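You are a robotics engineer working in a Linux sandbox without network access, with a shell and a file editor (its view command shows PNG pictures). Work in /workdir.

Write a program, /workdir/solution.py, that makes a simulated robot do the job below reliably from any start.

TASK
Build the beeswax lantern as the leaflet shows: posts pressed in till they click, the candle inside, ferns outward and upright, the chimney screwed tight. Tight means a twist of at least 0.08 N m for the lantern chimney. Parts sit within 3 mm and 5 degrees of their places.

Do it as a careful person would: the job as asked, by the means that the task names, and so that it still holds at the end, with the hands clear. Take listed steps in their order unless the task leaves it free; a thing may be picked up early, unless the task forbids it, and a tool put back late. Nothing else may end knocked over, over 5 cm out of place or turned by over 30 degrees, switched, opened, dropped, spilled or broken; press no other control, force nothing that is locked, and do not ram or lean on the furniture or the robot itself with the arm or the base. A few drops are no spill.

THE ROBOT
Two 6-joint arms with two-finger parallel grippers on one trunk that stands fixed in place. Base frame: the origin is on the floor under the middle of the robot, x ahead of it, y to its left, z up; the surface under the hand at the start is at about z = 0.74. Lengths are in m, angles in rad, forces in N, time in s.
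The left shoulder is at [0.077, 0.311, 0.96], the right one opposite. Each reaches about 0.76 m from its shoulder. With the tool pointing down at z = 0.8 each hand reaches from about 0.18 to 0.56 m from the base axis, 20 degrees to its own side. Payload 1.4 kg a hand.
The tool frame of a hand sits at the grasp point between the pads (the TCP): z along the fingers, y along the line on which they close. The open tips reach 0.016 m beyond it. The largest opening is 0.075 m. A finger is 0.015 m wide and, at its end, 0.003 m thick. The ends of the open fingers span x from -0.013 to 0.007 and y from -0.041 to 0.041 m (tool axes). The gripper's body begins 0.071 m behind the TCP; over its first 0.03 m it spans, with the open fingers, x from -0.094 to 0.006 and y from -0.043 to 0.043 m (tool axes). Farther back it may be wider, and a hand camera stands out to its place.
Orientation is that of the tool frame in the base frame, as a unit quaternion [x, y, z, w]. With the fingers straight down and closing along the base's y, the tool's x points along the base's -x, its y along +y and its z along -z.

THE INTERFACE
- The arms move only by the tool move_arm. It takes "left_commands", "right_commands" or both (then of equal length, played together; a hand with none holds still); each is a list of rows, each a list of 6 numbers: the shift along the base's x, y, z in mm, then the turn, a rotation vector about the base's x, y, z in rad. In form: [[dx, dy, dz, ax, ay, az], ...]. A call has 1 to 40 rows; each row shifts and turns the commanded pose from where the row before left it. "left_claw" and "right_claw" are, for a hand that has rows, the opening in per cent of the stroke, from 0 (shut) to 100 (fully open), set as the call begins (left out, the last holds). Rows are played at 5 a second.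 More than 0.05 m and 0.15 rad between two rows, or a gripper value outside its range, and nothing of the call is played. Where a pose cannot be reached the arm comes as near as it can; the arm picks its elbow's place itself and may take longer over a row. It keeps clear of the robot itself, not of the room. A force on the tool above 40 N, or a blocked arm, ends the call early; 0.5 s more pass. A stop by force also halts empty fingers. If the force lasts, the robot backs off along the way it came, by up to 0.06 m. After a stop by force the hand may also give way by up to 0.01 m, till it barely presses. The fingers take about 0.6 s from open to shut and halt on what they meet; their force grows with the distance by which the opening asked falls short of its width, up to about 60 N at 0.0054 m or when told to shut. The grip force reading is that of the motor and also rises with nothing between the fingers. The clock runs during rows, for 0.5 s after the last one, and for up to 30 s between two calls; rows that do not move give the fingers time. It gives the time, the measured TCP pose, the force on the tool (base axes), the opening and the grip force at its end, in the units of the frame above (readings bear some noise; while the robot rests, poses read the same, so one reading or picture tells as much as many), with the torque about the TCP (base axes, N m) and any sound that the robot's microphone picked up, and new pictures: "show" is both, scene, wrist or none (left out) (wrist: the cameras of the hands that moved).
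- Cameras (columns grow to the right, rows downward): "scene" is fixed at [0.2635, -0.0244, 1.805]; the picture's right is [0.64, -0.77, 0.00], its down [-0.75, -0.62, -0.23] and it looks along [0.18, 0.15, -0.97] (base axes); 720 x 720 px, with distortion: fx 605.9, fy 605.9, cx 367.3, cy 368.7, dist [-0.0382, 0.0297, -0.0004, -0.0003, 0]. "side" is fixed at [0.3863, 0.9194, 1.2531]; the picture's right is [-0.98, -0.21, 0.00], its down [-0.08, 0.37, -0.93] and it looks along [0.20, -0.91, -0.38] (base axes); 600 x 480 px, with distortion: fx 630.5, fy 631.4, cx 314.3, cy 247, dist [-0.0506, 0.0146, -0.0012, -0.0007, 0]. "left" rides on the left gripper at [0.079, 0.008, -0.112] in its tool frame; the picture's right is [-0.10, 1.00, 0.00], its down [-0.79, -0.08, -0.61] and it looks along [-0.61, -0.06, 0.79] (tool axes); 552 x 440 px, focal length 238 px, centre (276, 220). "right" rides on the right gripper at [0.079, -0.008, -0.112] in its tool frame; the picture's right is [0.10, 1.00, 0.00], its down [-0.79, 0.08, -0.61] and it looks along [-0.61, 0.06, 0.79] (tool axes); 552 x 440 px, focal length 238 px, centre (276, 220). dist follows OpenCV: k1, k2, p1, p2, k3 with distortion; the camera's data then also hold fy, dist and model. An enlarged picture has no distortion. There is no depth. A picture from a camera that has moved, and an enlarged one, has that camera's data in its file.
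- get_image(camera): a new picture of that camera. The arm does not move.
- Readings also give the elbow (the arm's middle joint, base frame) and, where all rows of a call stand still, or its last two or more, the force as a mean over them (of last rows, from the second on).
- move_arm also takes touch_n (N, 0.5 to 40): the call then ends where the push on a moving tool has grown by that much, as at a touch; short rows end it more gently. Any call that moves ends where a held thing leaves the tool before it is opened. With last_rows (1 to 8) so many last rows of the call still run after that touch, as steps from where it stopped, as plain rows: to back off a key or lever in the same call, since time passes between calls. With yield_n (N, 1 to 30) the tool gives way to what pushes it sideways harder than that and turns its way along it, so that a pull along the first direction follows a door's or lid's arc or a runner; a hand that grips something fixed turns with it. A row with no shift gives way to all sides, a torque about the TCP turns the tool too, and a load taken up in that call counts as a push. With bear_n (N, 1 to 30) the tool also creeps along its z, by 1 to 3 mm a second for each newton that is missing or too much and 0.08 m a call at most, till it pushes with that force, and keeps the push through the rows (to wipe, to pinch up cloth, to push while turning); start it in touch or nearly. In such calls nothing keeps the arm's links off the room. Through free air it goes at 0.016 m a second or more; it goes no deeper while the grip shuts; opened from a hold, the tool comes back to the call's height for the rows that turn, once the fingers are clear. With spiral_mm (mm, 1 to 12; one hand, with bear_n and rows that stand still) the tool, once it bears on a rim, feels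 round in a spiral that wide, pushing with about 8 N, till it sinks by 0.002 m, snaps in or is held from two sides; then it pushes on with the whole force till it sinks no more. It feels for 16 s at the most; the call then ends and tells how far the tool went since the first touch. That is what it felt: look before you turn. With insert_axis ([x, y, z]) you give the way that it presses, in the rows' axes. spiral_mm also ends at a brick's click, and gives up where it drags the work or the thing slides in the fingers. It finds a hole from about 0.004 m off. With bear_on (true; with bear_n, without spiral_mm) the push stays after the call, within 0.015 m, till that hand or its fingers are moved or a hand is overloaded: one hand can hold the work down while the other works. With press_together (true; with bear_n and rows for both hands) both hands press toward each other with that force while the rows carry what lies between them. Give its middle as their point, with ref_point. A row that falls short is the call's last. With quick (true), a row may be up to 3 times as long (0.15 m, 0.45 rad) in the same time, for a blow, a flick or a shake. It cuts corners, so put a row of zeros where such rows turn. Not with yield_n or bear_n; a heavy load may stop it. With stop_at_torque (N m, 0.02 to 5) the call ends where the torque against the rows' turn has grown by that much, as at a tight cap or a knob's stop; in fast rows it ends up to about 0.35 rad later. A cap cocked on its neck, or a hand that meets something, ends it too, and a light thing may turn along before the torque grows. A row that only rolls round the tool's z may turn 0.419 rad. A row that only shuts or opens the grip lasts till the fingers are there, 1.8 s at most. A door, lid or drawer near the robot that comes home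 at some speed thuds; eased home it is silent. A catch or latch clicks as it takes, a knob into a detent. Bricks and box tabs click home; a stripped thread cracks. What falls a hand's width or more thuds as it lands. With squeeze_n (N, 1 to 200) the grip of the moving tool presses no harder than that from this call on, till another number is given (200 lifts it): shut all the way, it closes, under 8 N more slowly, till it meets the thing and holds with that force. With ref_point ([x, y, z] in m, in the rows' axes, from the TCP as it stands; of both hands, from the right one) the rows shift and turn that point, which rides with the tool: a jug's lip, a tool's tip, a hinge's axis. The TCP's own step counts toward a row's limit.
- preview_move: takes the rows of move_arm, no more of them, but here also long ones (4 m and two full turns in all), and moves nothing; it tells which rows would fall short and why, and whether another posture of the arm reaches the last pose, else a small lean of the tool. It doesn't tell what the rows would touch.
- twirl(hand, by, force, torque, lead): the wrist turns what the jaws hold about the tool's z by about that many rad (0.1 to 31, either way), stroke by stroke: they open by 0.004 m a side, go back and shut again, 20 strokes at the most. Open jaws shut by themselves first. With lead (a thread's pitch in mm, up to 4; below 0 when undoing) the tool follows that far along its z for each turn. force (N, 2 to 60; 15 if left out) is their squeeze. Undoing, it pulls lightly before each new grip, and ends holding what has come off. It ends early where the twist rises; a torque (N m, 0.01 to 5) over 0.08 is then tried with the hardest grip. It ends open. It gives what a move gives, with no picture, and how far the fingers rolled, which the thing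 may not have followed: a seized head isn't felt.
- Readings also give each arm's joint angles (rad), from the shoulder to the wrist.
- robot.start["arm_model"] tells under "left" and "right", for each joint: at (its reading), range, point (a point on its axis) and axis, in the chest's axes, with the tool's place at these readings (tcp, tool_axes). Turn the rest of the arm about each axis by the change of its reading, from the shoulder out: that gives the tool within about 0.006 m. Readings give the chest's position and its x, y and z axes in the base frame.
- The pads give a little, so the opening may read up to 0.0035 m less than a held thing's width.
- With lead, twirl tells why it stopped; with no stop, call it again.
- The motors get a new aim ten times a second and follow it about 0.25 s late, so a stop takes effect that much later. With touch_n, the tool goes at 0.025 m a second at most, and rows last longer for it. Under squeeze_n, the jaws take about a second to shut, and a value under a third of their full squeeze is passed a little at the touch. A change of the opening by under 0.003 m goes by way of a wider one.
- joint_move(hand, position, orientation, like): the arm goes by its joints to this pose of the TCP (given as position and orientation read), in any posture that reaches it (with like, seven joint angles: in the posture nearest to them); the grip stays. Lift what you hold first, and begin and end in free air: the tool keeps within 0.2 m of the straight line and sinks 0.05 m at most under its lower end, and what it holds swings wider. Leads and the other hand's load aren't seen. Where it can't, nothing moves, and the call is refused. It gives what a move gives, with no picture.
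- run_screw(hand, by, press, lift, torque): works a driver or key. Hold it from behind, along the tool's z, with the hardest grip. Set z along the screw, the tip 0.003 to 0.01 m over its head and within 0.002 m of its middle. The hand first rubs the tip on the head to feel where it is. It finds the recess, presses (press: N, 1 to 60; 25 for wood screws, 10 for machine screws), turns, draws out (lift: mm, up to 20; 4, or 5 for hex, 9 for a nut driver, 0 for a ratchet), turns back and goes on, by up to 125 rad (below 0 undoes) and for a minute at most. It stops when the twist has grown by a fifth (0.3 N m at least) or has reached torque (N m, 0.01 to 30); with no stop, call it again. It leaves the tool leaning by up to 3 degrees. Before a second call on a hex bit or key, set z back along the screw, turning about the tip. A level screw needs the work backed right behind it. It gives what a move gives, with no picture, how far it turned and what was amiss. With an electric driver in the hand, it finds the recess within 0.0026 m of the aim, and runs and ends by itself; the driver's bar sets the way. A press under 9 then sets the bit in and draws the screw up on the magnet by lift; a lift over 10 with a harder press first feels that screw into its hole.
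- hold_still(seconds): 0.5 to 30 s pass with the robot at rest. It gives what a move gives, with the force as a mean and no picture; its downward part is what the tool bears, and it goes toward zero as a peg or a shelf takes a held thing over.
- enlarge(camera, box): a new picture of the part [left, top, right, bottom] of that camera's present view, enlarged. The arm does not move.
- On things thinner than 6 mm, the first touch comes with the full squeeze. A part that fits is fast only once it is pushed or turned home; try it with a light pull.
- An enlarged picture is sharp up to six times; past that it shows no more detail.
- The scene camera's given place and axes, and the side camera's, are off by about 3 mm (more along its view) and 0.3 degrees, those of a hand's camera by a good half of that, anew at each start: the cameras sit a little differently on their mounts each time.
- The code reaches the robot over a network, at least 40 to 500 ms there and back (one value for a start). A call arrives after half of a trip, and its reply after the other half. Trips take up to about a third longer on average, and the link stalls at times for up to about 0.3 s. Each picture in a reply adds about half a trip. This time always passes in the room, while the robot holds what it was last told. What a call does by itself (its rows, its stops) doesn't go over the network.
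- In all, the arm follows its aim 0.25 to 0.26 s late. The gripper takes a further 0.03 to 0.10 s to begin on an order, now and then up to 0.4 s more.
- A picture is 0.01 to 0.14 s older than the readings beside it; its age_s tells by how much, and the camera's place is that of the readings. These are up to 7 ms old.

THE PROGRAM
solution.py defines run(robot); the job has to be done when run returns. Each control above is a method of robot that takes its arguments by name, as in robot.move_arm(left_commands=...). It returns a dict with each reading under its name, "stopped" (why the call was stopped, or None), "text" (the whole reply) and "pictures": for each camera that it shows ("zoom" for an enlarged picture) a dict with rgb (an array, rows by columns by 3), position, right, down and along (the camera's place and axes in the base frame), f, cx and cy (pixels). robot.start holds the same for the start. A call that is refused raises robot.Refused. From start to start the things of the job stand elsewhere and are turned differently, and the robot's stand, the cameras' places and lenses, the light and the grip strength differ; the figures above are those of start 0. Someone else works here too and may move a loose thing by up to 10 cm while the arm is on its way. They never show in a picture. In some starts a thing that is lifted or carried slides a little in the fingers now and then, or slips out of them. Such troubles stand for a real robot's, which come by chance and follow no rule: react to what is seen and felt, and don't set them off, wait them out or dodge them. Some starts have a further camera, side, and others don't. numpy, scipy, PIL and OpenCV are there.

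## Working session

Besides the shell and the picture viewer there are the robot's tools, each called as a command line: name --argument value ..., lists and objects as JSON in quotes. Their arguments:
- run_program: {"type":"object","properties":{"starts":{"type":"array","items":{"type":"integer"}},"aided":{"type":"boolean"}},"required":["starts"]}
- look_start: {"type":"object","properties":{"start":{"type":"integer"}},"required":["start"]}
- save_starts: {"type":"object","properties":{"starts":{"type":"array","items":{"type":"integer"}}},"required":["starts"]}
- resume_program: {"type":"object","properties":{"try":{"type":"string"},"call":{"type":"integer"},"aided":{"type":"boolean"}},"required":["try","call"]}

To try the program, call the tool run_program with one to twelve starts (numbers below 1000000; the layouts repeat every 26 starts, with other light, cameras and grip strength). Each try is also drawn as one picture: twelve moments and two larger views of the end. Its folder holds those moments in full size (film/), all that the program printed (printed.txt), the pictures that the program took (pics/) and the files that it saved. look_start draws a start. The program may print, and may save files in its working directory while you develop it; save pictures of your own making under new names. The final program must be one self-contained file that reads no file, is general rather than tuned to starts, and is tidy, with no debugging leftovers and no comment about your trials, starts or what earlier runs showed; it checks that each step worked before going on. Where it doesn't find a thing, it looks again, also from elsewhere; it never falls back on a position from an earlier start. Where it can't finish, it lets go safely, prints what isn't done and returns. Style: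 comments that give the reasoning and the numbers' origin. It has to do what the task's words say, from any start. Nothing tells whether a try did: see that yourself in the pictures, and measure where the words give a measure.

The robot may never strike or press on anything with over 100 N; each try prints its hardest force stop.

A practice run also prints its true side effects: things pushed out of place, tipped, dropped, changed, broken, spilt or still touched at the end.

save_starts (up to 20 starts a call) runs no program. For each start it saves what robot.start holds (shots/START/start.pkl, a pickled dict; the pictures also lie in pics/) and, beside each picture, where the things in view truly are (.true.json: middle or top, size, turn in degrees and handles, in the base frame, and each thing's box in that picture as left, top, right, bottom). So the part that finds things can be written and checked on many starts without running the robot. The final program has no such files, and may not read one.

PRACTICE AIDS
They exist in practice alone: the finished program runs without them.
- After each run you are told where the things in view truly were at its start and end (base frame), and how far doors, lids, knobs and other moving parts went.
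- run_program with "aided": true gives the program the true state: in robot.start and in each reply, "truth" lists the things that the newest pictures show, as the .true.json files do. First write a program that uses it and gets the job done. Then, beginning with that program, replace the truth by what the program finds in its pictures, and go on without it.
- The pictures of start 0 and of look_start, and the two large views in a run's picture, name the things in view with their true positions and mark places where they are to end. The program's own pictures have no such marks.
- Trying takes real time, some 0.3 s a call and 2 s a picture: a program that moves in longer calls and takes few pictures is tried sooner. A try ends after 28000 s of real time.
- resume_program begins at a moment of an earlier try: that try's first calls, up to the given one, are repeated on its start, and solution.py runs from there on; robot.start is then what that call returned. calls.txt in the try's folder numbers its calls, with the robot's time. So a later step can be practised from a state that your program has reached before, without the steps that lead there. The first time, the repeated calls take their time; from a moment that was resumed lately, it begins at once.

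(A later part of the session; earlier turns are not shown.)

```bash
cd /workdir; cat src/70_work.py
```

```text
# ---------------------------------------------------------------------------
# Handling things
# ---------------------------------------------------------------------------
# How well a pose is known, as standard deviations of shifts (m) and turns (rad).
RESTING = (0.001, 0.001, 0.0002, 0.002, 0.002, 0.01)        # a thing on the table, seen before
NUDGED = (0.012, 0.012, 0.0005, 0.004, 0.004, 0.1)          # one that may have been pushed
IN_SLOT = {"post": (0.0007, 0.0007, 0.0003, 0.015, 0.015, 0.015),       # a part in its holder,
           "pane": (0.0015, 0.0005, 0.0003, 0.04, 0.003, 0.008)}        # where it has room to lean
SLOT_DEPTH = {"post": 0.012, "pane": 0.02}
IN_HAND = (0.003, 0.001, 0.005, 0.003, 0.035, 0.003)        # a gripped part (tool axes), which may slide along the pads
GRASP_TOLERANCE = (0.0012, 0.0008, 0.0015, 0.02, 0.02, 0.02)
# A fingertip that has to enter a slot may land beside it; after each miss the hand aims at the next of these places.
ASIDES = np.array([0, 0.8, -0.8, 0, 1.6, -1.6, 0, 2.4, -2.4]) / 1000
FOUND = 0.4         # the share of a thing's edges that a picture must show; a true match has 0.6 to 0.95
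AWKWARD = 2.0       # a way to carry a thing that costs more than this is avoided; see `Bench.strain`
RUBBING = 0.053     # the mean radius of a dragged thing's underside
ARM_SPRING = 150    # N a metre, sideways: the wrist's 10 N m a radian at a lever of 0.25 m
BERTH = 0.03        # the robot halts an arm about this far from the other one
DOWN = -UPRIGHT


def up(T, height):
    return shift(z=height) @ T


def corners_of(body):
    signs = np.array(list(itertools.product((-1, 1), repeat=3)))
    return np.vstack([apply(body.world() @ B, half * signs) for B, half in body.shape.bounds])


def turns(count):
    return [pose(rot_z(2 * np.pi * k / count)) for k in range(count)]


def cheapest(options):
    """Of tuples that begin with a cost, the one with the least."""
    return min(options, key=lambda option: option[0], default=(np.inf,))


def between_pads(part, across=IN_HAND[1]):
    """The spread of a held part's pose. The pads lay its y along the tool's; only the thin roof can droop between them."""
    spread = np.array([IN_HAND[0], across, *IN_HAND[2:]])
    if part.kind == "roof":
        spread[3:] = IN_HAND[4]
    else:
        y = part.T[:3, 1] * np.sign(part.T[1, 1])
        part.T = pose(rotation(np.cross(y, (0, 1, 0)))) @ part.T
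    back = part.T[:3, :3].T
    carry = np.block([[back, back @ np.cross(np.eye(3), part.T[:3, 3]).T], [np.zeros((3, 3)), back]])
    return carry @ np.diag(spread ** 2) @ carry.T


def tool_at(point, tilt, heading=0.0, pad=(0, 0, 0)):
    """The tool's pose that brings `pad` (tool axes) to a point; angles in degrees."""
    R = tool_axes(heading * DEG, tilt * DEG)
    return pose(R, point - R @ pad)


class Grip:
    """A way to hold a part: the tool's pose in the part's axes, and what goes with it.

    `dip` is how far the hand comes straight down onto the grip, `rise` how far it
    then lifts, and `cost` how much less this grip is liked than the best one.
    `squeeze` limits the fingers' force, in N.
    """

    def __init__(self, tool, width, opening, dip, rise, cost=0.0, squeeze=200):
        self.tool, self.width, self.opening, self.squeeze = tool, width, opening, squeeze
        self.dip, self.rise, self.cost = dip, rise, cost
        self.release = min(opening, width + 0.009)


class Seat(Frame):
    """Where a part may go; `cost` tells how much less it is liked than the best place."""

    def __init__(self, T, parent, cost=0.0):
        super().__init__(T, parent)
        self.cost = cost


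class Bench:
    """The two hands and the things on the table; seeing them, and moving among them."""

    def __init__(self, robot):
        self.robot = robot
        self.hands = [Hand(robot, name) for name in SIDE]
        self.things = [Body("trunk", np.eye(4))]
        self.front_edge = None
        self.lookout = None
        self.berth = BERTH

    def other(self, hand):
        return self.hands[hand is self.hands[0]]

    def nearest_hand(self, thing):
        return min(self.hands, key=lambda hand: norm(shoulder(hand.name) - thing.world()[:3, 3]))

    def all(self, kind):
        return [thing for thing in self.things if thing.kind == kind]

    def family(self, body):
        """A body with all that rides on it."""
        return [thing for thing in self.things if body in thing.lineage()]

    def apart_from(self, *frames):
        return [thing for thing in self.things if not set(frames) & set(thing.lineage())]

    def limbs(self):
        return self.hands + [arm_body(hand) for hand in self.hands]

    def screens(self):
        return self.things + self.limbs()

    def skin(self, hand, opening=0.0):
        """Points all over a hand, opened at least so wide, and over what it holds, which may sag (tool axes)."""
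        held = [apply(hand.held.T @ shift(z=-sag), hand.held.shape.skin()) for sag in (0, 0.006) if hand.held]
        return np.vstack([gripper_skin(max(hand.opening, opening))] + held)

    def park(self, hand, swing=40):
        """Off to its side, where the arm hides nothing from the scene camera."""
        s, self.lookout = SIDE[hand.name], None
        T = shift(*shoulder(hand.name)) @ pose(rot_z(s * swing * DEG)) @ pose(tool_axes(0, 10 * DEG), (0.25, 0, 0.06))
        if gap(hand.T, T)[0] > 0.04:
            self.travel(hand, T)

    def travel(self, hand, T, claw=None):
        """Through free air to a true pose."""
        if Obstacles(self.apart_from(hand)).clearance(hand.T, self.skin(hand)) < 0.004:
            self.withdraw(hand)
        other, skin, ends = self.other(hand), self.skin(hand, claw or 0), (hand.q, hand.joints_near(T))
        # The robot halts an arm well short of the other, so that one gets as wide a berth as the way's ends allow.
        arm = [other, arm_body(other)]
        berth = min(map(Route(hand, Obstacles(arm, table=False), skin).clearance, ends)) - 0.015
        route = Route(hand, Obstacles(self.apart_from(hand) + arm, berth=max(berth, 0)), skin)
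        corners = route.find(*ends)
        if corners is None:
            raise Trouble("no free way for the %s hand" % hand.name)
        # The arm trails its command by a quarter second, so it goes slowly where it is near things.
        path, last, pace = [], hand.q, 0.03
        for q in route.steps(corners, 0.012):
            if abs((q - last) * Route.PACE).max() > pace:
                path.append(q)
                last, pace = q, np.interp(route.clearance(q), (0.015, 0.05), (0.03, 0.1))
        if not hand.follow(path + corners[-1:], claw=claw):
            raise Trouble("the %s hand was stopped on its way" % hand.name)
        # A row that falls a little short goes untold, but shifts the command.
        hand.regain_command()

    def withdraw(self, hand):
        """Straight up, till the hand and what it holds are clear of all else."""
        obstacles, skin, height = Obstacles(self.apart_from(hand)), self.skin(hand), 0.0
        while (height < 0.16 and obstacles.clearance(up(hand.T, height), skin) < 0.025
               and hand.ease(*hand.joints_for(up(hand.T, height + 0.01))) > -0.1):
            height += 0.01
        if height:
            hand.glide(up(hand.T, height), step=0.004)

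    def strain(self, hand, T, heights, skin, obstacles, spare=0.0):
        """How awkward it is to be at these heights above T, the last of them 0; infinite if it can't be done."""
        ease, room = 1.0, apply(T, PALM_SKIN)[:, 2].min() - TABLE - spare
        for height in heights:
            q, reach = hand.joints_for(up(T, height))
            ease = min(ease, hand.ease(q, reach))
            if ease < 0.025:
                return np.inf
        for height in reversed(heights):
            points = apply(up(T, height), skin)
            room = min(room, min(obstacles.distances(points).min(), arm_clearance(hand.name, q, obstacles, points)) - spare)
            if room < 0.001:
                return np.inf
        return np.interp(ease, (0.025, 0.1, 0.2, 0.3), (2.5, 0.45, 0.1, 0)) + max(0, 1 - room / 0.012) ** 2 + 0.05 * q[5] ** 2

    def vantage(self, eye, T, points, owner, screens, facing=0.0):
        """Takes an empty hand to where its camera sees the points round T; False if there is no such place.

        `facing` is the cosine that the line of sight should have with T's y axis.
        """
        target, options = T[:3, 3], []
        for heading, tilt, distance, aside in itertools.product(range(-105, 106, 15), (20, 35, 50, 65),
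                                                                (0.13, 0.19, 0.26), (0, -0.45, 0.45)):
            # Beyond the fingertips, a little toward the camera's side, the view is free.
            spot = (0.015, aside * (distance + 0.11), distance)
            place = tool_at(target, tilt, bearing(eye.name, target) / DEG + heading, spot)
            lens = (place @ eye.camera.T)[:3, 3]
            slant = max(0, facing - abs(unit(lens - target) @ T[:3, 1]))
            options.append((4 * distance + 0.4 * abs(aside) + 6 * slant ** 2, place, lens))
        obstacles, skin = Obstacles(screens, berth=self.berth), gripper_skin(FULL_OPENING)
        options.sort(key=lambda option: option[0])
        for _ in range(4):
            best = (np.inf,)
            for cost, place, lens in options:
                if cost < best[0]:
                    cost += self.strain(eye, place, (0,), skin, obstacles, spare=0.025)
                if cost < best[0]:
                    best = cheapest([best, (cost + 3 * (1 - unhidden(lens, points, screens, owner).mean()), place)])
            if len(best) == 1:
                break
            try:
                self.travel(eye, best[1], claw=FULL_OPENING)
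                return True
            except Trouble:
                options = [option for option in options if gap(option[1], best[1])[0] > 0.08]
        self.park(eye)
        return False

    def overviews(self):
        """Views of the table, each from elsewhere or with the arms elsewhere."""
        cameras = [name for name in ("scene", "side") if name in self.robot.start["pictures"]]
        for swing in (40, -15):
            for hand in self.hands:
                self.park(hand, swing)
            for name in cameras:
                picture = self.robot.get_image(camera=name)["pictures"][name]
                yield View(picture, Frame(camera_pose(picture)))
        for hand, swing in itertools.product(self.hands, (-30, 20)):
            if not hand.held:
                turn = pose(rot_z(SIDE[hand.name] * swing * DEG), shoulder(hand.name))
                self.travel(hand, turn @ pose(tool_axes(0, 5 * DEG), (0.25, 0, 0.1)), claw=FULL_OPENING)
                yield hand.view()
                self.park(hand)

    def survey(self):
        """Checks that each loose thing is in its place, and seeks those that are not."""
        sought = [thing for thing in self.things if thing.parent is None and thing.kind in CUES]
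        for view in self.overviews():
            chart = Chart(view)
            if self.front_edge is None:
                self.front_edge = chart.front_edge()
            if not self.all("leaflet"):
                self.things += [Body("leaflet", T) for T in [chart.leaflet()] if T is not None]
            for search in (False, True):
                for thing in list(sought):
                    family, others, before = self.family(thing), self.apart_from(*sought) + self.limbs(), thing.T
                    if search:
                        score = chart.find(thing, family, others)
                    else:
                        score = chart.match(thing, family, self.screens(), before, surveyed(thing), 12)[0] - 0.15
                    # The grain of the table top matches the rest's few thin bars more easily, and
                    # what was not there twice may have been a false match: these need a better one.
                    score -= 0.18 * (thing.kind == "roof rest" or thing.missed > 1)
                    distance, angle = gap(before, thing.T)
                    # What a hand's camera has measured from close by is finer than this view.
                    if score < FOUND or distance < 0.008 and angle < 0.1:
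                        thing.T = before
                    if score >= FOUND:
                        thing.doubt = surveyed(thing)
                        sought.remove(thing)
            # The roof may hide its rest altogether, and an empty holder is of no more use.
            sought_parts = [thing for thing in sought if thing.kind in GRIPS or len(self.family(thing)) > 1]
            if not sought_parts:
                return
        sought_parts[0].missed = 0
        raise Trouble("the %s is nowhere to be seen" % sought_parts[0].kind)

    def look(self, hand, thing):
        """Measures how the hand stands to a thing, and corrects both."""
        root = thing.lineage()[-1]
        views = [hand.view(), hand.view(corners_of(thing))]
        loose = {part: IN_SLOT[part.kind] for part in self.family(root) if part is not root and root.kind in PITCH}
        best = (np.inf,)
        for doubt, frame in ((root.doubt, hand), (root.doubt, root), (NUDGED, root)):
            fit = Fit(views, self.family(root), self.screens(), {hand: hand.spread(), root: doubt, **loose}).locate(frame)
            for part in loose:
                if fit.support([part])[0] < 0.6 and fit.support([part])[1] > 20:
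                    fit.locate(part)
            share = min(fit.support([thing])[0], fit.support()[0])
            if -share < best[0] - 0.08:
                best = (-share, fit, [frame.T for frame in fit.frames])
            fit.undo()
            if share > 0.7:
                break
        _, fit, poses = best
        root.missed = root.missed + 1 if -best[0] < FOUND else 0
        if root.missed:
            raise Trouble("the %s is not where it was" % thing.kind)
        for frame, T in zip(fit.frames, poses):
            frame.T = T
        hand.learn(fit)
        root.doubt = fit.doubt(root) + np.diag(np.square(RESTING))

    def face(self, hand, thing, facing=0.0):
        """Takes an empty hand to where it sees a thing; False if there is no such place."""
        other, points = self.other(hand), apply(thing.world(), thing.shape.points[::3])
        T = pose(thing.world()[:3, :3], corners_of(thing).mean(0))
        return self.vantage(hand, T, points, thing, self.things + [other, arm_body(other)], facing)

    def inspect(self, hand, thing, facing=0.0):
        if not self.face(hand, thing, facing):
            raise Trouble("there is no place from which to see the %s" % thing.kind)
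        self.look(hand, thing)


class Handling(Bench):
    """Taking, carrying, dragging and inserting."""

    def choose(self, thing, grips, seats, height):
        """The easiest way to carry a thing to a seat, which it enters from `height` above.

        Returns its cost, the hand, the grip, the turn of the thing's axes (one
< truncated lines 300-362 >
...nd, grip, rise=True):
        """Takes the strain off, opens and rises."""
        hand.play([hand.q] * 2)
        hand.release()
        hand.wait(3, claw=grip.release)
        if rise:
            hand.glide(up(hand.T, grip.dip + 0.004), step=0.005)

    def free_spots(self, thing, keep_clear=()):
        """Places on the table where a thing may wait, within easy reach of a hand."""
        obstacles = Obstacles(self.apart_from(thing, *self.all("trunk")) + list(keep_clear), table=False)
        # A post is laid across the arm's way, from where the wrist can stand it up.
        lies = ([pose(rot_z(turn * DEG)) @ LYING for turn in (-115, 115)] if thing.kind == "post"
                else [pose(rot_z(turn)) for turn in (0, -0.5, 0.5)])
        radius, here = abs(apply(lies[0], thing.shape.points)[:, :2]).max(), thing.world()[:3, 3]
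        grid = np.array(list(itertools.product(np.arange(max(self.front_edge + radius + 0.03, 0.26), 0.65, 0.02),
                                               np.arange(-0.44, 0.45, 0.02), [TABLE + 0.01])))
        room = obstacles.distances(grid, 0.2) - radius * 1.2
        spots = []
        for name in SIDE:
            costs = (((norm(grid - shoulder(name), axis=1) - 0.5) / 0.1) ** 2 + norm(grid - here, axis=1)
                     + np.maximum(0, 1 - room / 0.06) ** 2 * 2 + np.where(room < 0.02, np.inf, 0))
            for _ in range(8):
                k = costs.argmin()
                spots += [Seat(standing(*grid[k, :2], bearing(name, grid[k])) @ lie, None, costs[k]) for lie in lies]
                costs[norm(grid - grid[k], axis=1) < 0.05] = np.inf
        return spots

    def set_aside(self, thing, grips, keep_clear=()):
        """Carries a thing to a free spot from which it is easy to take."""
        for draws in range(4):
            cost, *plan = self.choose(thing, grips, self.free_spots(thing, keep_clear), 0.03)
            if cost < np.inf:
                break
            if thing.parent or thing.kind not in HOOKS or draws == 3:
                raise Trouble("the %s is out of reach" % thing.kind)
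            self.draw_nearer(thing, (0.04,))
        hand, grip, turn, spot = plan
        if not hand.held:
            thing.T = thing.T @ turn
            self.take(hand, thing, grip)
        self.travel(hand, up(spot.T, 0.03) @ inverse(thing.T))
        # The soft arm takes up the 6 mm by which it aims too low.
        self.lower(hand, spot, 0.004, 0.004)
        self.lower(hand, spot, -0.006)
        self.let_go(hand, grip)
        thing.T, thing.doubt = pose(spot.T[:3, :3], (*thing.T[:2, 3], spot.T[2, 3])), surveyed(thing)

    def put_down(self, hand):
        """Returns what a hand holds to the slot that it came from, or sets it aside."""
        part = hand.held
        if part.slot is None:
            return self.set_aside(part, [hand.grip])
        self.insert(hand, part.slot, SLOT_DEPTH[part.kind], (0.0008, 0.0006, 0.0015, 0.02, 0.02, 0.015), 0.028)
        self.let_go(hand, hand.grip)
        part.T, part.parent = part.slot.T, part.slot.parent

    def abandon(self, hand):
        """Lowers what a hand holds, however it lies in the fingers, till it touches a free spot, and opens."""
        spot = min(self.free_spots(hand.held), key=lambda spot: spot.cost + 10 * norm(spot.T[:3, 3] - shoulder(hand.name))).T[:3, 3]
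        T = tool_at(spot, 20, bearing(hand.name, spot) / DEG, (0, 0, FINGER_TIP))
        self.park(self.other(hand))
        self.travel(hand, up(T, 0.16))
        hand.glide(T, touch_n=8)
        self.let_go(hand, hand.grip)

    def fetch(self, thing, grips, seats, height):
        """Takes a thing so that it can go to one of the seats; one that lies badly for that is first moved."""
        cost, *plan = self.choose(thing, grips, seats, height)
        if cost > AWKWARD and thing.kind in CUES or cost == np.inf and thing.parent is None:
            self.set_aside(thing, grips)
            cost, *plan = self.choose(thing, grips, seats, height)
        if cost == np.inf:
            raise Trouble("the %s can't be brought to its place" % thing.kind)
        hand, grip, turn, seat = plan
        if not hand.held:
            thing.T = thing.T @ turn
            self.take(hand, thing, grip)
        return hand, seat

    def hold_for(self, thing, grips, goal):
        """The easiest hold by which an empty hand can slide a thing to a pose: its cost, the hand and the grip."""
        obstacles = Obstacles([other for other in self.things if other is not thing], table=False)
        best = (np.inf,)
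        for hand, grip in itertools.product(self.hands, grips):
            cost, skin = np.inf if hand.held else grip.cost, gripper_skin(grip.width)
            for part in (0, 1, 0.5):
                if cost < best[0]:
                    cost += self.strain(hand, between(thing.T, goal, part) @ grip.tool, (grip.dip, 0), skin, obstacles)
            best = cheapest([best, (cost, hand, grip)])
        return best

    def best_goal(self, thing, grips, goals, effort, towed=()):
        """Of poses, each with a cost, the best to slide a thing to; `effort` tells how hard it is to go on from there."""
        skin, start, options, best = thing.shape.skin(0.02), thing.T, [], (np.inf,)
        obstacles = Obstacles(self.apart_from(thing, *towed), table=False)
        obstacles.halves[:, 2] += 0.05      # only the outlines count
        for cost, T in goals:
            room = min(obstacles.clearance(between(start, T, part), skin) for part in (0.2, 0.4, 0.6, 0.8, 1))
            if room > -0.01:
                options.append((cost + (max(0, 0.022 - room) / 0.006) ** 2, T))
        for cost, T in sorted(options, key=lambda option: option[0]):
            if cost < best[0]:
                cost += self.hold_for(thing, grips, T)[0] / 3
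            if cost < best[0]:
                thing.T = T
                best = cheapest([best, (cost + effort(), T)])
                thing.T = start
        if len(best) == 1:
            raise Trouble("the %s is out of reach" % thing.kind)
        return best[1]

    def draw_nearer(self, thing, ways, effort=lambda: 0.0, towed=()):
        """Hooks a thing and draws it by one of these distances toward the hand, as straight as there is room."""
        hooks, force, down = HOOKS[thing.kind]
        ahead = bearing(self.nearest_hand(thing).name, thing.T[:3, 3])
        goals = [(way * 10 + abs(aside), shift(*rot_z(ahead + aside) @ (-way, 0, 0)) @ thing.T)
                 for way in ways for aside in np.linspace(-1.3, 1.3, 27)]
        self.drag(thing, hooks, self.best_goal(thing, hooks, goals, effort, towed), force, down)

    def drag(self, thing, grips, goal, force, down):
        """Slides a thing over the table toward a pose, against about `force` N of friction.

        The fingertips press it `down` and pinch it; a grip of no width is a hook.
        Where no one hold serves all the way, it goes a part of it.
        """
        for goal in [between(thing.T, goal, part) for part in (1, 0.6, 0.3)]:
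            cost, *plan = self.hold_for(thing, grips, goal)
            if cost < np.inf:
                break
        else:
            raise Trouble("the %s can't be drawn nearer" % thing.kind)
        hand, grip = plan
        self.reach_for(hand, thing, grip)
        if down > 0:
            hand.play([hand.yielding(hand.q, DOWN * down, hand.T[:3, 3])] * 2)
        if grip.width:
            self.pinch(hand, thing, grip)
        start, level, loaded, most = thing.T, hand.T[2, 3], False, force + 2.5
        hand.hold(thing, grip)

        def left_to(T):
            """The shift and the turn to a pose; the turn as an arc at the friction's mean radius."""
            now = thing.world()
            return np.append(T[:2, 3] - now[:2, 3], RUBBING * wrap(yaw_of(T) - yaw_of(now)))

        # It goes in legs of 0.05 m. What one falls short by tells how much more force the next needs.
        for _ in range(math.ceil(norm(left_to(goal)) / 0.05) + 3):
            now, way = thing.world(), left_to(goal)
            # Fingers that work their way up and off the thing need a new hold.
            if norm(way[:2]) < 0.008 and abs(way[2]) < RUBBING * 5 * DEG or hand.T[2, 3] > level + 0.002:
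                break
            way *= min(1, 0.05 / norm(way))
            count, path = max(3, math.ceil(max(norm(way[:2]) / 0.005, abs(way[2]) / 0.002))), []
            for k in range(0 if loaded else -3, count + 1):
                gone, push = way * max(k, 0) / count, unit(way) * force * min(1, (k + 4) / 4)
                T = pose(rot_z(yaw_of(now) - yaw_of(start) + gone[2] / RUBBING) @ start[:3, :3], (*now[:2, 3] + gone[:2], start[2, 3]))
                path.append(hand.yielding(hand.joints_for(T @ inverse(thing.T))[0], (push[0], push[1], -down), T[:3, 3],
                                          UPRIGHT * RUBBING * push[2]))
            # An arm that trails its command by over 0.11 m counts as blocked, and is let slack.
            loaded = hand.play(path + path[-1:])
            if "out of reach" in hand.reply["text"]:
                break
            force = np.clip(force + left_to(T) @ unit(way) * ARM_SPRING, 0.5, most) if loaded else force * 0.95
        self.let_go(hand, grip)
        thing.T = pose(rot_z(yaw_of(thing.T) - yaw_of(start)) @ start[:3, :3], (*thing.T[:2, 3], start[2, 3]))
        thing.doubt = NUDGED
        self.withdraw(hand)
        self.look(hand, thing)

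    def sight(self, hand, seat, mouth):
        """Measures the held part in the hand, and the hand over the seat."""
        part, root = hand.held, seat.lineage()[-1]
        half = abs(part.shape.points[:, :2]).max(0) + 0.008
        region = apply(seat.world(), [(*(half * corner), mouth + z) for corner in CORNERS for z in (-0.012, 0.025)])
        eyes = [eye for eye in (self.lookout, hand) if eye]
        views = {eye: [eye.view(), eye.view(region, 140)] for eye in eyes}
        everything, spread = sum(views.values(), []), between_pads(part)
        joint = Fit(everything, self.family(root) + [part], self.screens(),
                    {part: spread, root: root.doubt, **{eye: eye.spread() for eye in eyes}})
        for eye in eyes:
            fit = Fit(views[eye], self.family(root), self.screens(), {eye: eye.spread(), root: root.doubt}).locate(eye)
            if fit.support()[0] < FOUND:
                joint.undo()
                raise Trouble("the %s is not where it was" % root.kind)
        for tries, wider in ((30, 1), (90, 9)):
            fit = Fit(views[hand], [part], self.screens(), {part: spread * wider}).locate(part, tries)
            if self.lookout:
                # The hand's own camera has fixed it across the pads; the lookout sees it along them.
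                fit = Fit(everything, [part], self.screens(), {part: between_pads(part, 0.0002) * wider}).locate(part, tries)
            if fit.support()[0] > FOUND + 0.1:
                break
        if fit.support()[0] < FOUND:
            joint.undo()
            raise Trouble("the %s has moved in the fingers" % part.kind)
        joint.refine((0.001, 0.0007))
        for eye in eyes:
            eye.learn(joint)
        root.doubt = RESTING

    def insert(self, hand, seat, mouth, tolerance, clear):
        """Brings the held part over its seat, whose mouth is `mouth` up, and pecks till it sinks in.

        The joints land up to a millimetre off at random, so the first pecks all aim
        at the measured place; later ones feel round it.
        """
        part, entrance = hand.held, up(seat.world(), mouth)
        self.travel(hand, up(entrance, clear) @ inverse(part.T))
        lowered = Body("hand", seat.world() @ inverse(part.T), shape=hand.shape)
        screens = self.apart_from(part) + [hand, arm_body(hand), lowered, arm_body(hand, hand.joints_for(lowered.T)[0])]
        eye, foot = self.other(hand), part.shape.points[part.shape.points[:, 2] < 0.02][::2]
        self.lookout = eye if self.vantage(eye, entrance, apply(up(entrance, 0.005), foot), None, screens, 0.75) else None
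        self.sight(hand, seat, mouth)
        self.lower(hand, seat, mouth + 0.012, 0.006)
        around = [(0, 0)] * 4 + [(2, 0), (-2, 0), (0, 1.5), (0, -1.5), (0, 0), (0, 0), (3.5, 0), (-3.5, 0), (0, 2.5), (0, -2.5)]
        rim = 0.0
        for attempt, offset in enumerate(around):
            def aim(z):
                return up(seat.world(), mouth + z) @ shift(*np.multiply(offset, tolerance[:2]))

            if attempt % 2 == 0 or abs(rim) > 0.0018:
                hand.steer(part, aim(0.005 + max(rim, 0)), np.multiply(tolerance, 2), tries=4)
                self.sight(hand, seat, mouth)
            hand.steer(part, aim(0.002), tolerance, tries=6)
            hand.steer(part, aim(-0.005), tolerance, tries=1)
            rim = self.above(hand, seat) - mouth
            if hand.clicked or rim < -min(0.0025, mouth / 2) and self.sink(hand, seat):
                return
        raise Trouble("the %s does not go in" % part.kind)

    def sink(self, hand, seat):
        """Lowers a part that has entered in growing steps, as long as it follows; else lifts it back."""
        entered, step = self.above(hand, seat), 0.006
        while self.above(hand, seat) > 0.004:
            aim = max(0.001, self.above(hand, seat) - step)
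            self.lower(hand, seat, aim, 0.003)
            if not hand.clicked and (self.above(hand, seat) > aim + 0.003 or lean_of(hand.held.world()) > 0.05):
                self.lower(hand, seat, entered + 0.008, 0.004)
                return False
            step = min(0.022, step * 1.6)
        return True

    def above(self, hand, seat):
        """How high the held part is above its seat."""
        return (inverse(seat.world()) @ hand.held.world())[2, 3]

    def lower(self, hand, seat, height, step=0.002):
        hand.glide(up(seat.world(), height) @ inverse(hand.held.T), step=step)

    def press(self, hand, seat, newtons):
        """Presses the held part down on its seat, or pulls at it if `newtons` is below 0."""
        q = hand.joints_for(up(seat.world(), self.above(hand, seat)) @ inverse(hand.held.T))[0]
        hand.play([hand.yielding(q, DOWN * newtons, hand.T[:3, 3])] * 3)

    def gauge(self, eyes, part, seat):
        """How high a part stands above its seat, as these hands' cameras see it; infinite if it isn't there."""
        root = seat.lineage()[-1]
        views = [view for eye in eyes for view in (eye.view(), eye.view(corners_of(part)))]
        free = {root: RESTING, part: (0.0005, 0.0005, 0.003, 0.01, 0.01, 0.01), **{eye: eye.spread() for eye in eyes}}
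        fit = Fit(views, self.family(root), self.screens(), free).locate(part)
        # The level edges have to be there too: an empty groove's upright ones look like a pane's.
        if min(fit.support([part])[0], fit.support([part], level=True)[0] + 0.1) < FOUND:
            fit.undo()
            return np.inf
        return (inverse(seat.T) @ part.T)[2, 3]
```

```bash
cd /workdir; sed -n 294,366p src/70_work.py; cat src/35_survey.py
```

```text
    """Taking, carrying, dragging and inserting."""

    def choose(self, thing, grips, seats, height):
        """The easiest way to carry a thing to a seat, which it enters from `height` above.

        Returns its cost, the hand, the grip, the turn of the thing's axes (one
        that its symmetry allows) to which the grip refers, and the seat.
        """
        obstacles = Obstacles(self.apart_from(thing), table=False)
        symmetry, best = turns(SYMMETRY[thing.kind]), (np.inf,)
        held = thing.parent in self.hands
        for hand, grip in [(thing.parent, thing.parent.grip)] if held else itertools.product(self.hands, grips):
            if grip.cost >= best[0]:
                continue
            skin, heights = gripper_skin(grip.opening), (max(grip.dip, grip.rise), 0)
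            pick = (0.0, np.eye(4)) if held else cheapest(
                (self.strain(hand, thing.world() @ turn @ grip.tool, heights, skin, obstacles), turn) for turn in symmetry)
            if pick[0] + grip.cost < best[0]:
                skin = gripper_skin(grip.release)
                place = cheapest((self.strain(hand, seat.world() @ grip.tool, (height, 0), skin, obstacles) + seat.cost, seat)
                                 for seat in seats)
                best = cheapest([best, (pick[0] + place[0] + grip.cost, hand, grip, pick[1], place[-1])])
        return best

    def reach_for(self, hand, thing, grip):
        """Brings the open fingers round a thing, looking from afar and from close by."""
        def grasp(height, aside=0.0):
            return up(thing.world() @ grip.tool @ shift(y=aside), height)

        self.park(self.other(hand))
        self.travel(hand, grasp(grip.dip + 0.01) @ shift(z=-0.03), claw=grip.opening)
        self.look(hand, thing)
        hand.glide(grasp(grip.dip))
        self.look(hand, thing)
        for _ in ASIDES:
            aside = ASIDES[thing.fumbled % len(ASIDES)]
            hand.steer(hand, grasp(grip.dip, aside), GRASP_TOLERANCE, tries=6)
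            hand.glide(grasp(0, aside), step=0.004)
            if hand.T[2, 3] < grasp(0.006)[2, 3]:
                hand.steer(hand, grasp(0, aside), GRASP_TOLERANCE, tries=4)
                return
            thing.fumbled += 1
            hand.glide(grasp(grip.dip, aside))
        raise Trouble("the fingers do not get round the %s" % thing.kind)

    def pinch(self, hand, thing, grip, squeeze=None):
        hand.wait(6, claw=0.0, squeeze_n=squeeze or grip.squeeze)
        # The pads give by up to 3.5 mm.
        if not max(EMPTY, grip.width - 0.0045) < hand.opening < grip.width + 0.004:
            thing.fumbled += 1
            self.let_go(hand, grip)
            raise Trouble("the fingers missed the %s" % thing.kind)

    def take(self, hand, thing, grip):
        self.reach_for(hand, thing, grip)
        self.pinch(hand, thing, grip)
        if thing.parent and thing.parent.kind in PITCH:
            thing.slot = Seat(thing.T, thing.parent)
        hand.hold(thing, grip)
        # The fingers bring it to their middle.
        thing.T = shift(y=-(thing.T @ grip.tool)[1, 3]) @ thing.T
        lifted = up(hand.T, grip.rise)
        hand.glide(lifted, step=0.004)
        # The soft arm falls short under the load, and makes that up by aiming higher.
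        short = lifted[2, 3] - hand.T[2, 3]
        if short > 0.004:
            hand.glide(up(lifted, short), step=0.004)

    def let_go(self, hand, grip, rise=True):
        """Takes the strain off, opens and rises."""
        hand.play([hand.q] * 2)
        hand.release()
        hand.wait(3, claw=grip.release)
# ---------------------------------------------------------------------------
# Finding things on the table
# ---------------------------------------------------------------------------
# A colour's tint is its log red/green, log blue/green and log green, less those
# of the table top; that takes out the light's strength and the camera's cast.
WOOD, SLATE, WALNUT = (0, 0, 0), (-0.41, 0.43, -0.53), (-0.08, 0.19, -0.67)
PINE, WAX, BRASS = (-0.19, 0.10, 0.07), (-0.13, -0.28, 0.14), (-0.08, -0.47, 0)
PINK, PAPER = (0.06, 0.45, 0.02), (-0.31, 0.35, 0.55)
TINT_SPREAD = (0.07, 0.09, 0.45)

# What gives a thing away: sets of tints, and the height and radius of their patch. Wax in the shade looks like brass.
CUES = {"base": ([[SLATE]], BASE_HEIGHT, 0.07), "roof": ([[WALNUT]], 0.012, 0.065),
        "candle": ([[PINK]], CANDLE_HEIGHT, 0.018), "pane holder": ([[WAX, BRASS], [WAX, PINE]], 0.05, 0.075),
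        "chimney": ([[BRASS], [WAX]], 0.035, 0.024), "post holder": ([[PINE, WALNUT], [WALNUT]], 0.025, 0.075),
        "roof rest": ([[PINE]], 0.012, 0.05)}
PITCH = {"post holder": (0.048, 0, 0), "pane holder": (0, 0.04, 0)}     # from slot to slot
SYMMETRY = {"base": 4, "post": 4, "pane": 1, "roof": 4, "candle": 36, "chimney": 36,
            "pane holder": 2, "post holder": 2, "roof rest": 2}
FALLEN = (0.004, 0.005, 0.005, 0.06, 0.06, 0.01)        # the spread of a lying post's pose; one end may rest on something
LYING = shift(z=POST_HALF) @ pose(rot_y(np.pi / 2)) @ shift(z=-POST_MIDDLE)     # such a post, from the place under its middle


def surveyed(thing):
    """The spread of a pose found from afar. The roof may lie tilted on its rest."""
    if thing.kind == "post":
        return FALLEN
    return (0.004, 0.004, 0.005, 0.06, 0.06, 0.04) if thing.kind == "roof" else (0.004, 0.004, 0.0002, 0.002, 0.002, 0.04)


def settled(thing):
    """A thing's pose once it has come to rest upright below where it is; the roof may lie on its 12 mm rest."""
    T = thing.world()
    return standing(*T[:2, 3], yaw_of(T), TABLE + 0.006 * (thing.kind == "roof"))


def tints(colours):
    red, green, blue = np.moveaxis(np.log(colours + 8), -1, 0)
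    return np.stack([red - green, blue - green, green], -1)


class Chart:
    """A view redrawn from straight above, on a grid over the table."""
    GRID = 0.004
    PLACES = np.stack(np.meshgrid(np.arange(0.16, 1.04, GRID), np.arange(-0.66, 0.66, GRID), indexing="ij"), -1)

    def __init__(self, view):
        self.view = view
        level, shown = self.level(0)
        # The table top fills most of the space ahead of the robot.
        ahead = shown & (abs(self.PLACES - (0.5, 0)) < (0.2, 0.5)).all(-1)
        self.table = np.median(level[ahead], 0) if ahead.any() else np.zeros(3)
        # The floor round the table has much the tint of pine, so what is outside the largest wooden patch counts little.
        wooden = np.uint8(cv2.blur(self.likeness(WOOD, 0), (5, 5)) > 0.3)
        self.on_table = np.full(wooden.shape, 0.25, np.float32)
        for outline in sorted(cv2.findContours(wooden, cv2.RETR_EXTERNAL, cv2.CHAIN_APPROX_SIMPLE)[0], key=cv2.contourArea)[-1:]:
            cv2.fillConvexPoly(self.on_table, cv2.convexHull(outline), 1)

    def level(self, height):
        pixels, depth = self.view.project(np.dstack([self.PLACES, np.full(self.PLACES.shape[:2], TABLE + height)]))
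        return tints(self.view.colours(np.clip(pixels, -9, 9999))), self.view.inside(pixels) & (depth > 0.02)

    def likeness(self, tint, height):
        level, shown = self.level(height)
        return np.float32(np.exp(-0.5 * (((level - self.table - tint) / TINT_SPREAD) ** 2).sum(-1)) * shown)

    def offsets(self, reach):
        steps = np.arange(-round(reach / self.GRID), round(reach / self.GRID) + 1) * self.GRID
        return np.stack(np.meshgrid(steps, steps, indexing="ij"), -1)

    @staticmethod
    def mean_over(values, region):
        return cv2.filter2D(values, -1, np.float32(region / region.sum()), borderType=cv2.BORDER_CONSTANT)

    def patches(self, colours, height, taken):
        """The likeness to any of the tints, leaving out what the bodies in `taken` cover."""
        likeness = np.max([self.likeness(tint, height) for tint in colours], 0) * self.on_table
        cells = np.nonzero(likeness > 0.05)
        pixels = self.view.project(np.c_[self.PLACES[cells], np.full(len(cells[0]), TABLE + height)])[0]
        likeness[cells] *= unhidden(self.view.frame.world()[:3, 3], self.view.on_level(pixels, TABLE), taken)
        return likeness

    def spots(self, colours, height, radius, taken):
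        """The likeliest places of a round patch."""
        likeness, distance = self.patches(colours, height, taken), norm(self.offsets(radius * 1.6), axis=-1)
        score = self.mean_over(likeness, distance < radius) - self.mean_over(likeness, abs(distance / radius - 1.4) < 0.2)
        found = []
        while len(found) < 4 and score.max() > max([0.04] + [0.4 * s for s, _ in found]):
            found.append((score.max(), self.PLACES[np.unravel_index(score.argmax(), score.shape)]))
            score[norm(self.PLACES - found[-1][1], axis=-1) < radius] = 0
        return [place for _, place in found]

    def leaflet(self):
        """The pose of the leaflet's lower edge: paper behind it, table top before it and at its ends."""
        paper, wood = self.likeness(PAPER, 0), self.likeness(WOOD, 0)
        best = (0.7, None)
        for yaw in np.arange(-45, 46, 2.5) * DEG:
            back, along = np.moveaxis(self.offsets(0.25) @ rot_z(yaw)[:2, :2], -1, 0)
            sheet, ends = abs(along) < 0.21, abs(abs(along) - 0.225) < 0.015
            score = (self.mean_over(paper - wood, sheet & (abs(back - 0.025) < 0.025))
                     + self.mean_over(wood - paper, sheet & (abs(back + 0.012) < 0.012))
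                     + self.mean_over(wood - paper, ends & (abs(back - 0.015) < 0.015)) / 2)
            if score.max() > best[0]:
                best = (score.max(), standing(*self.PLACES[np.unravel_index(score.argmax(), score.shape)], yaw))
        return best[1]

    def front_edge(self):
        """The least x from which the table top is seen to go on."""
        middle = abs(self.PLACES[0, :, 1]) < 0.4
        wooden = (self.likeness(WOOD, 0)[:, middle] > 0.4).mean(1) > 0.35
        return self.PLACES[np.convolve(wooden, np.ones(4), "valid").argmax(), 0, 0]

    def match(self, thing, family, others, T, spread, tries):
        """How well the view shows a thing near a pose, and at which."""
        thing.T = T
        share, count = Fit([self.view], family, others, {thing: spread}).locate(thing, tries, 0.002).support()
        return share * min(1, count / 40), thing.T

    def find_fallen(self, post, others, front_edge):
        """Lays a post along the dark bar, on the table or on the base, that it matches best; returns how well it does."""
        base, = [thing for thing in others if thing.kind == "base"]
        dark = self.patches([WALNUT], 2 * POST_HALF, [thing for thing in others if thing is not base])
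        dark *= (self.PLACES[..., 0] > front_edge) & (abs(self.PLACES[..., 1]) < 0.55)
        bars = []
        for yaw in np.arange(0, 180, 6) * DEG:
            along, across = abs(np.moveaxis(self.offsets(0.06) @ rot_z(yaw)[:2, :2], -1, 0))
            bar, beside = (along < 0.055) & (across < POST_HALF), (along < 0.055) & (abs(across - 0.018) < 0.005)
            score = self.mean_over(dark, bar) - self.mean_over(dark, beside)
            bars.append((score.max(), *self.PLACES[np.unravel_index(score.argmax(), score.shape)], yaw))
        options = []
        for _, x, y, yaw in sorted(bars, reverse=True)[:6]:
            on_base = abs(apply(inverse(base.T), (x, y, 0))[:2]).max() < BASE_HALF
            T = standing(x, y, yaw, TABLE + BASE_HEIGHT * on_base) @ LYING
            options.append(self.match(post, [post], others, T, FALLEN, 12))
        score, post.T = max(options, key=lambda option: option[0])
        return score

    def find(self, thing, family, others):
        """Puts a thing, with what rides on it, where the view shows it best; returns how well it does."""
        before, options = thing.T, [(0.0, thing.T)]
        period = 2 * np.pi / (SYMMETRY[thing.kind] if len(family) in (1, 5) else 1)
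        for member in family:
            if member.kind in CUES:
                sets, height, radius = CUES[member.kind]
                height, spread = height + member.world()[2, 3] - TABLE, (radius / 5, radius / 5, 0.0002, 0.002, 0.002, 0.06)
                for place in (place for colours in sets for place in self.spots(colours, height, radius, others)):
                    # Of turns that look alike, the one nearest to the last known is taken.
                    rough = [self.match(thing, family, others, standing(*place, yaw_of(before) + turn, before[2, 3]), spread, 1)
                             for turn in wrap(np.arange(0, period - 0.01, 10 * DEG), period)]
                    # Some degrees off, a true match scores no better than the table's grain.
                    options += [self.match(thing, family, others, T, spread, 12)
                                for score, T in sorted(rough, key=lambda option: -option[0])[:3] if score > 0.25]
                    if max(score for score, _ in options) > 0.7:
                        break
        score, thing.T = max(options, key=lambda option: option[0])
        if score:
            # A holder matches nearly as well some slots farther on.
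            slots = {tuple(np.multiply(PITCH.get(thing.kind, (0, 0, 0)), k)) for k in range(-3, 4)}
            poses = [thing.T @ shift(*slot) for slot in slots]
            options = [self.match(thing, family, others, T, surveyed(thing), 12) for T in poses]
            score, thing.T = max(options, key=lambda option: option[0])
        return score
```

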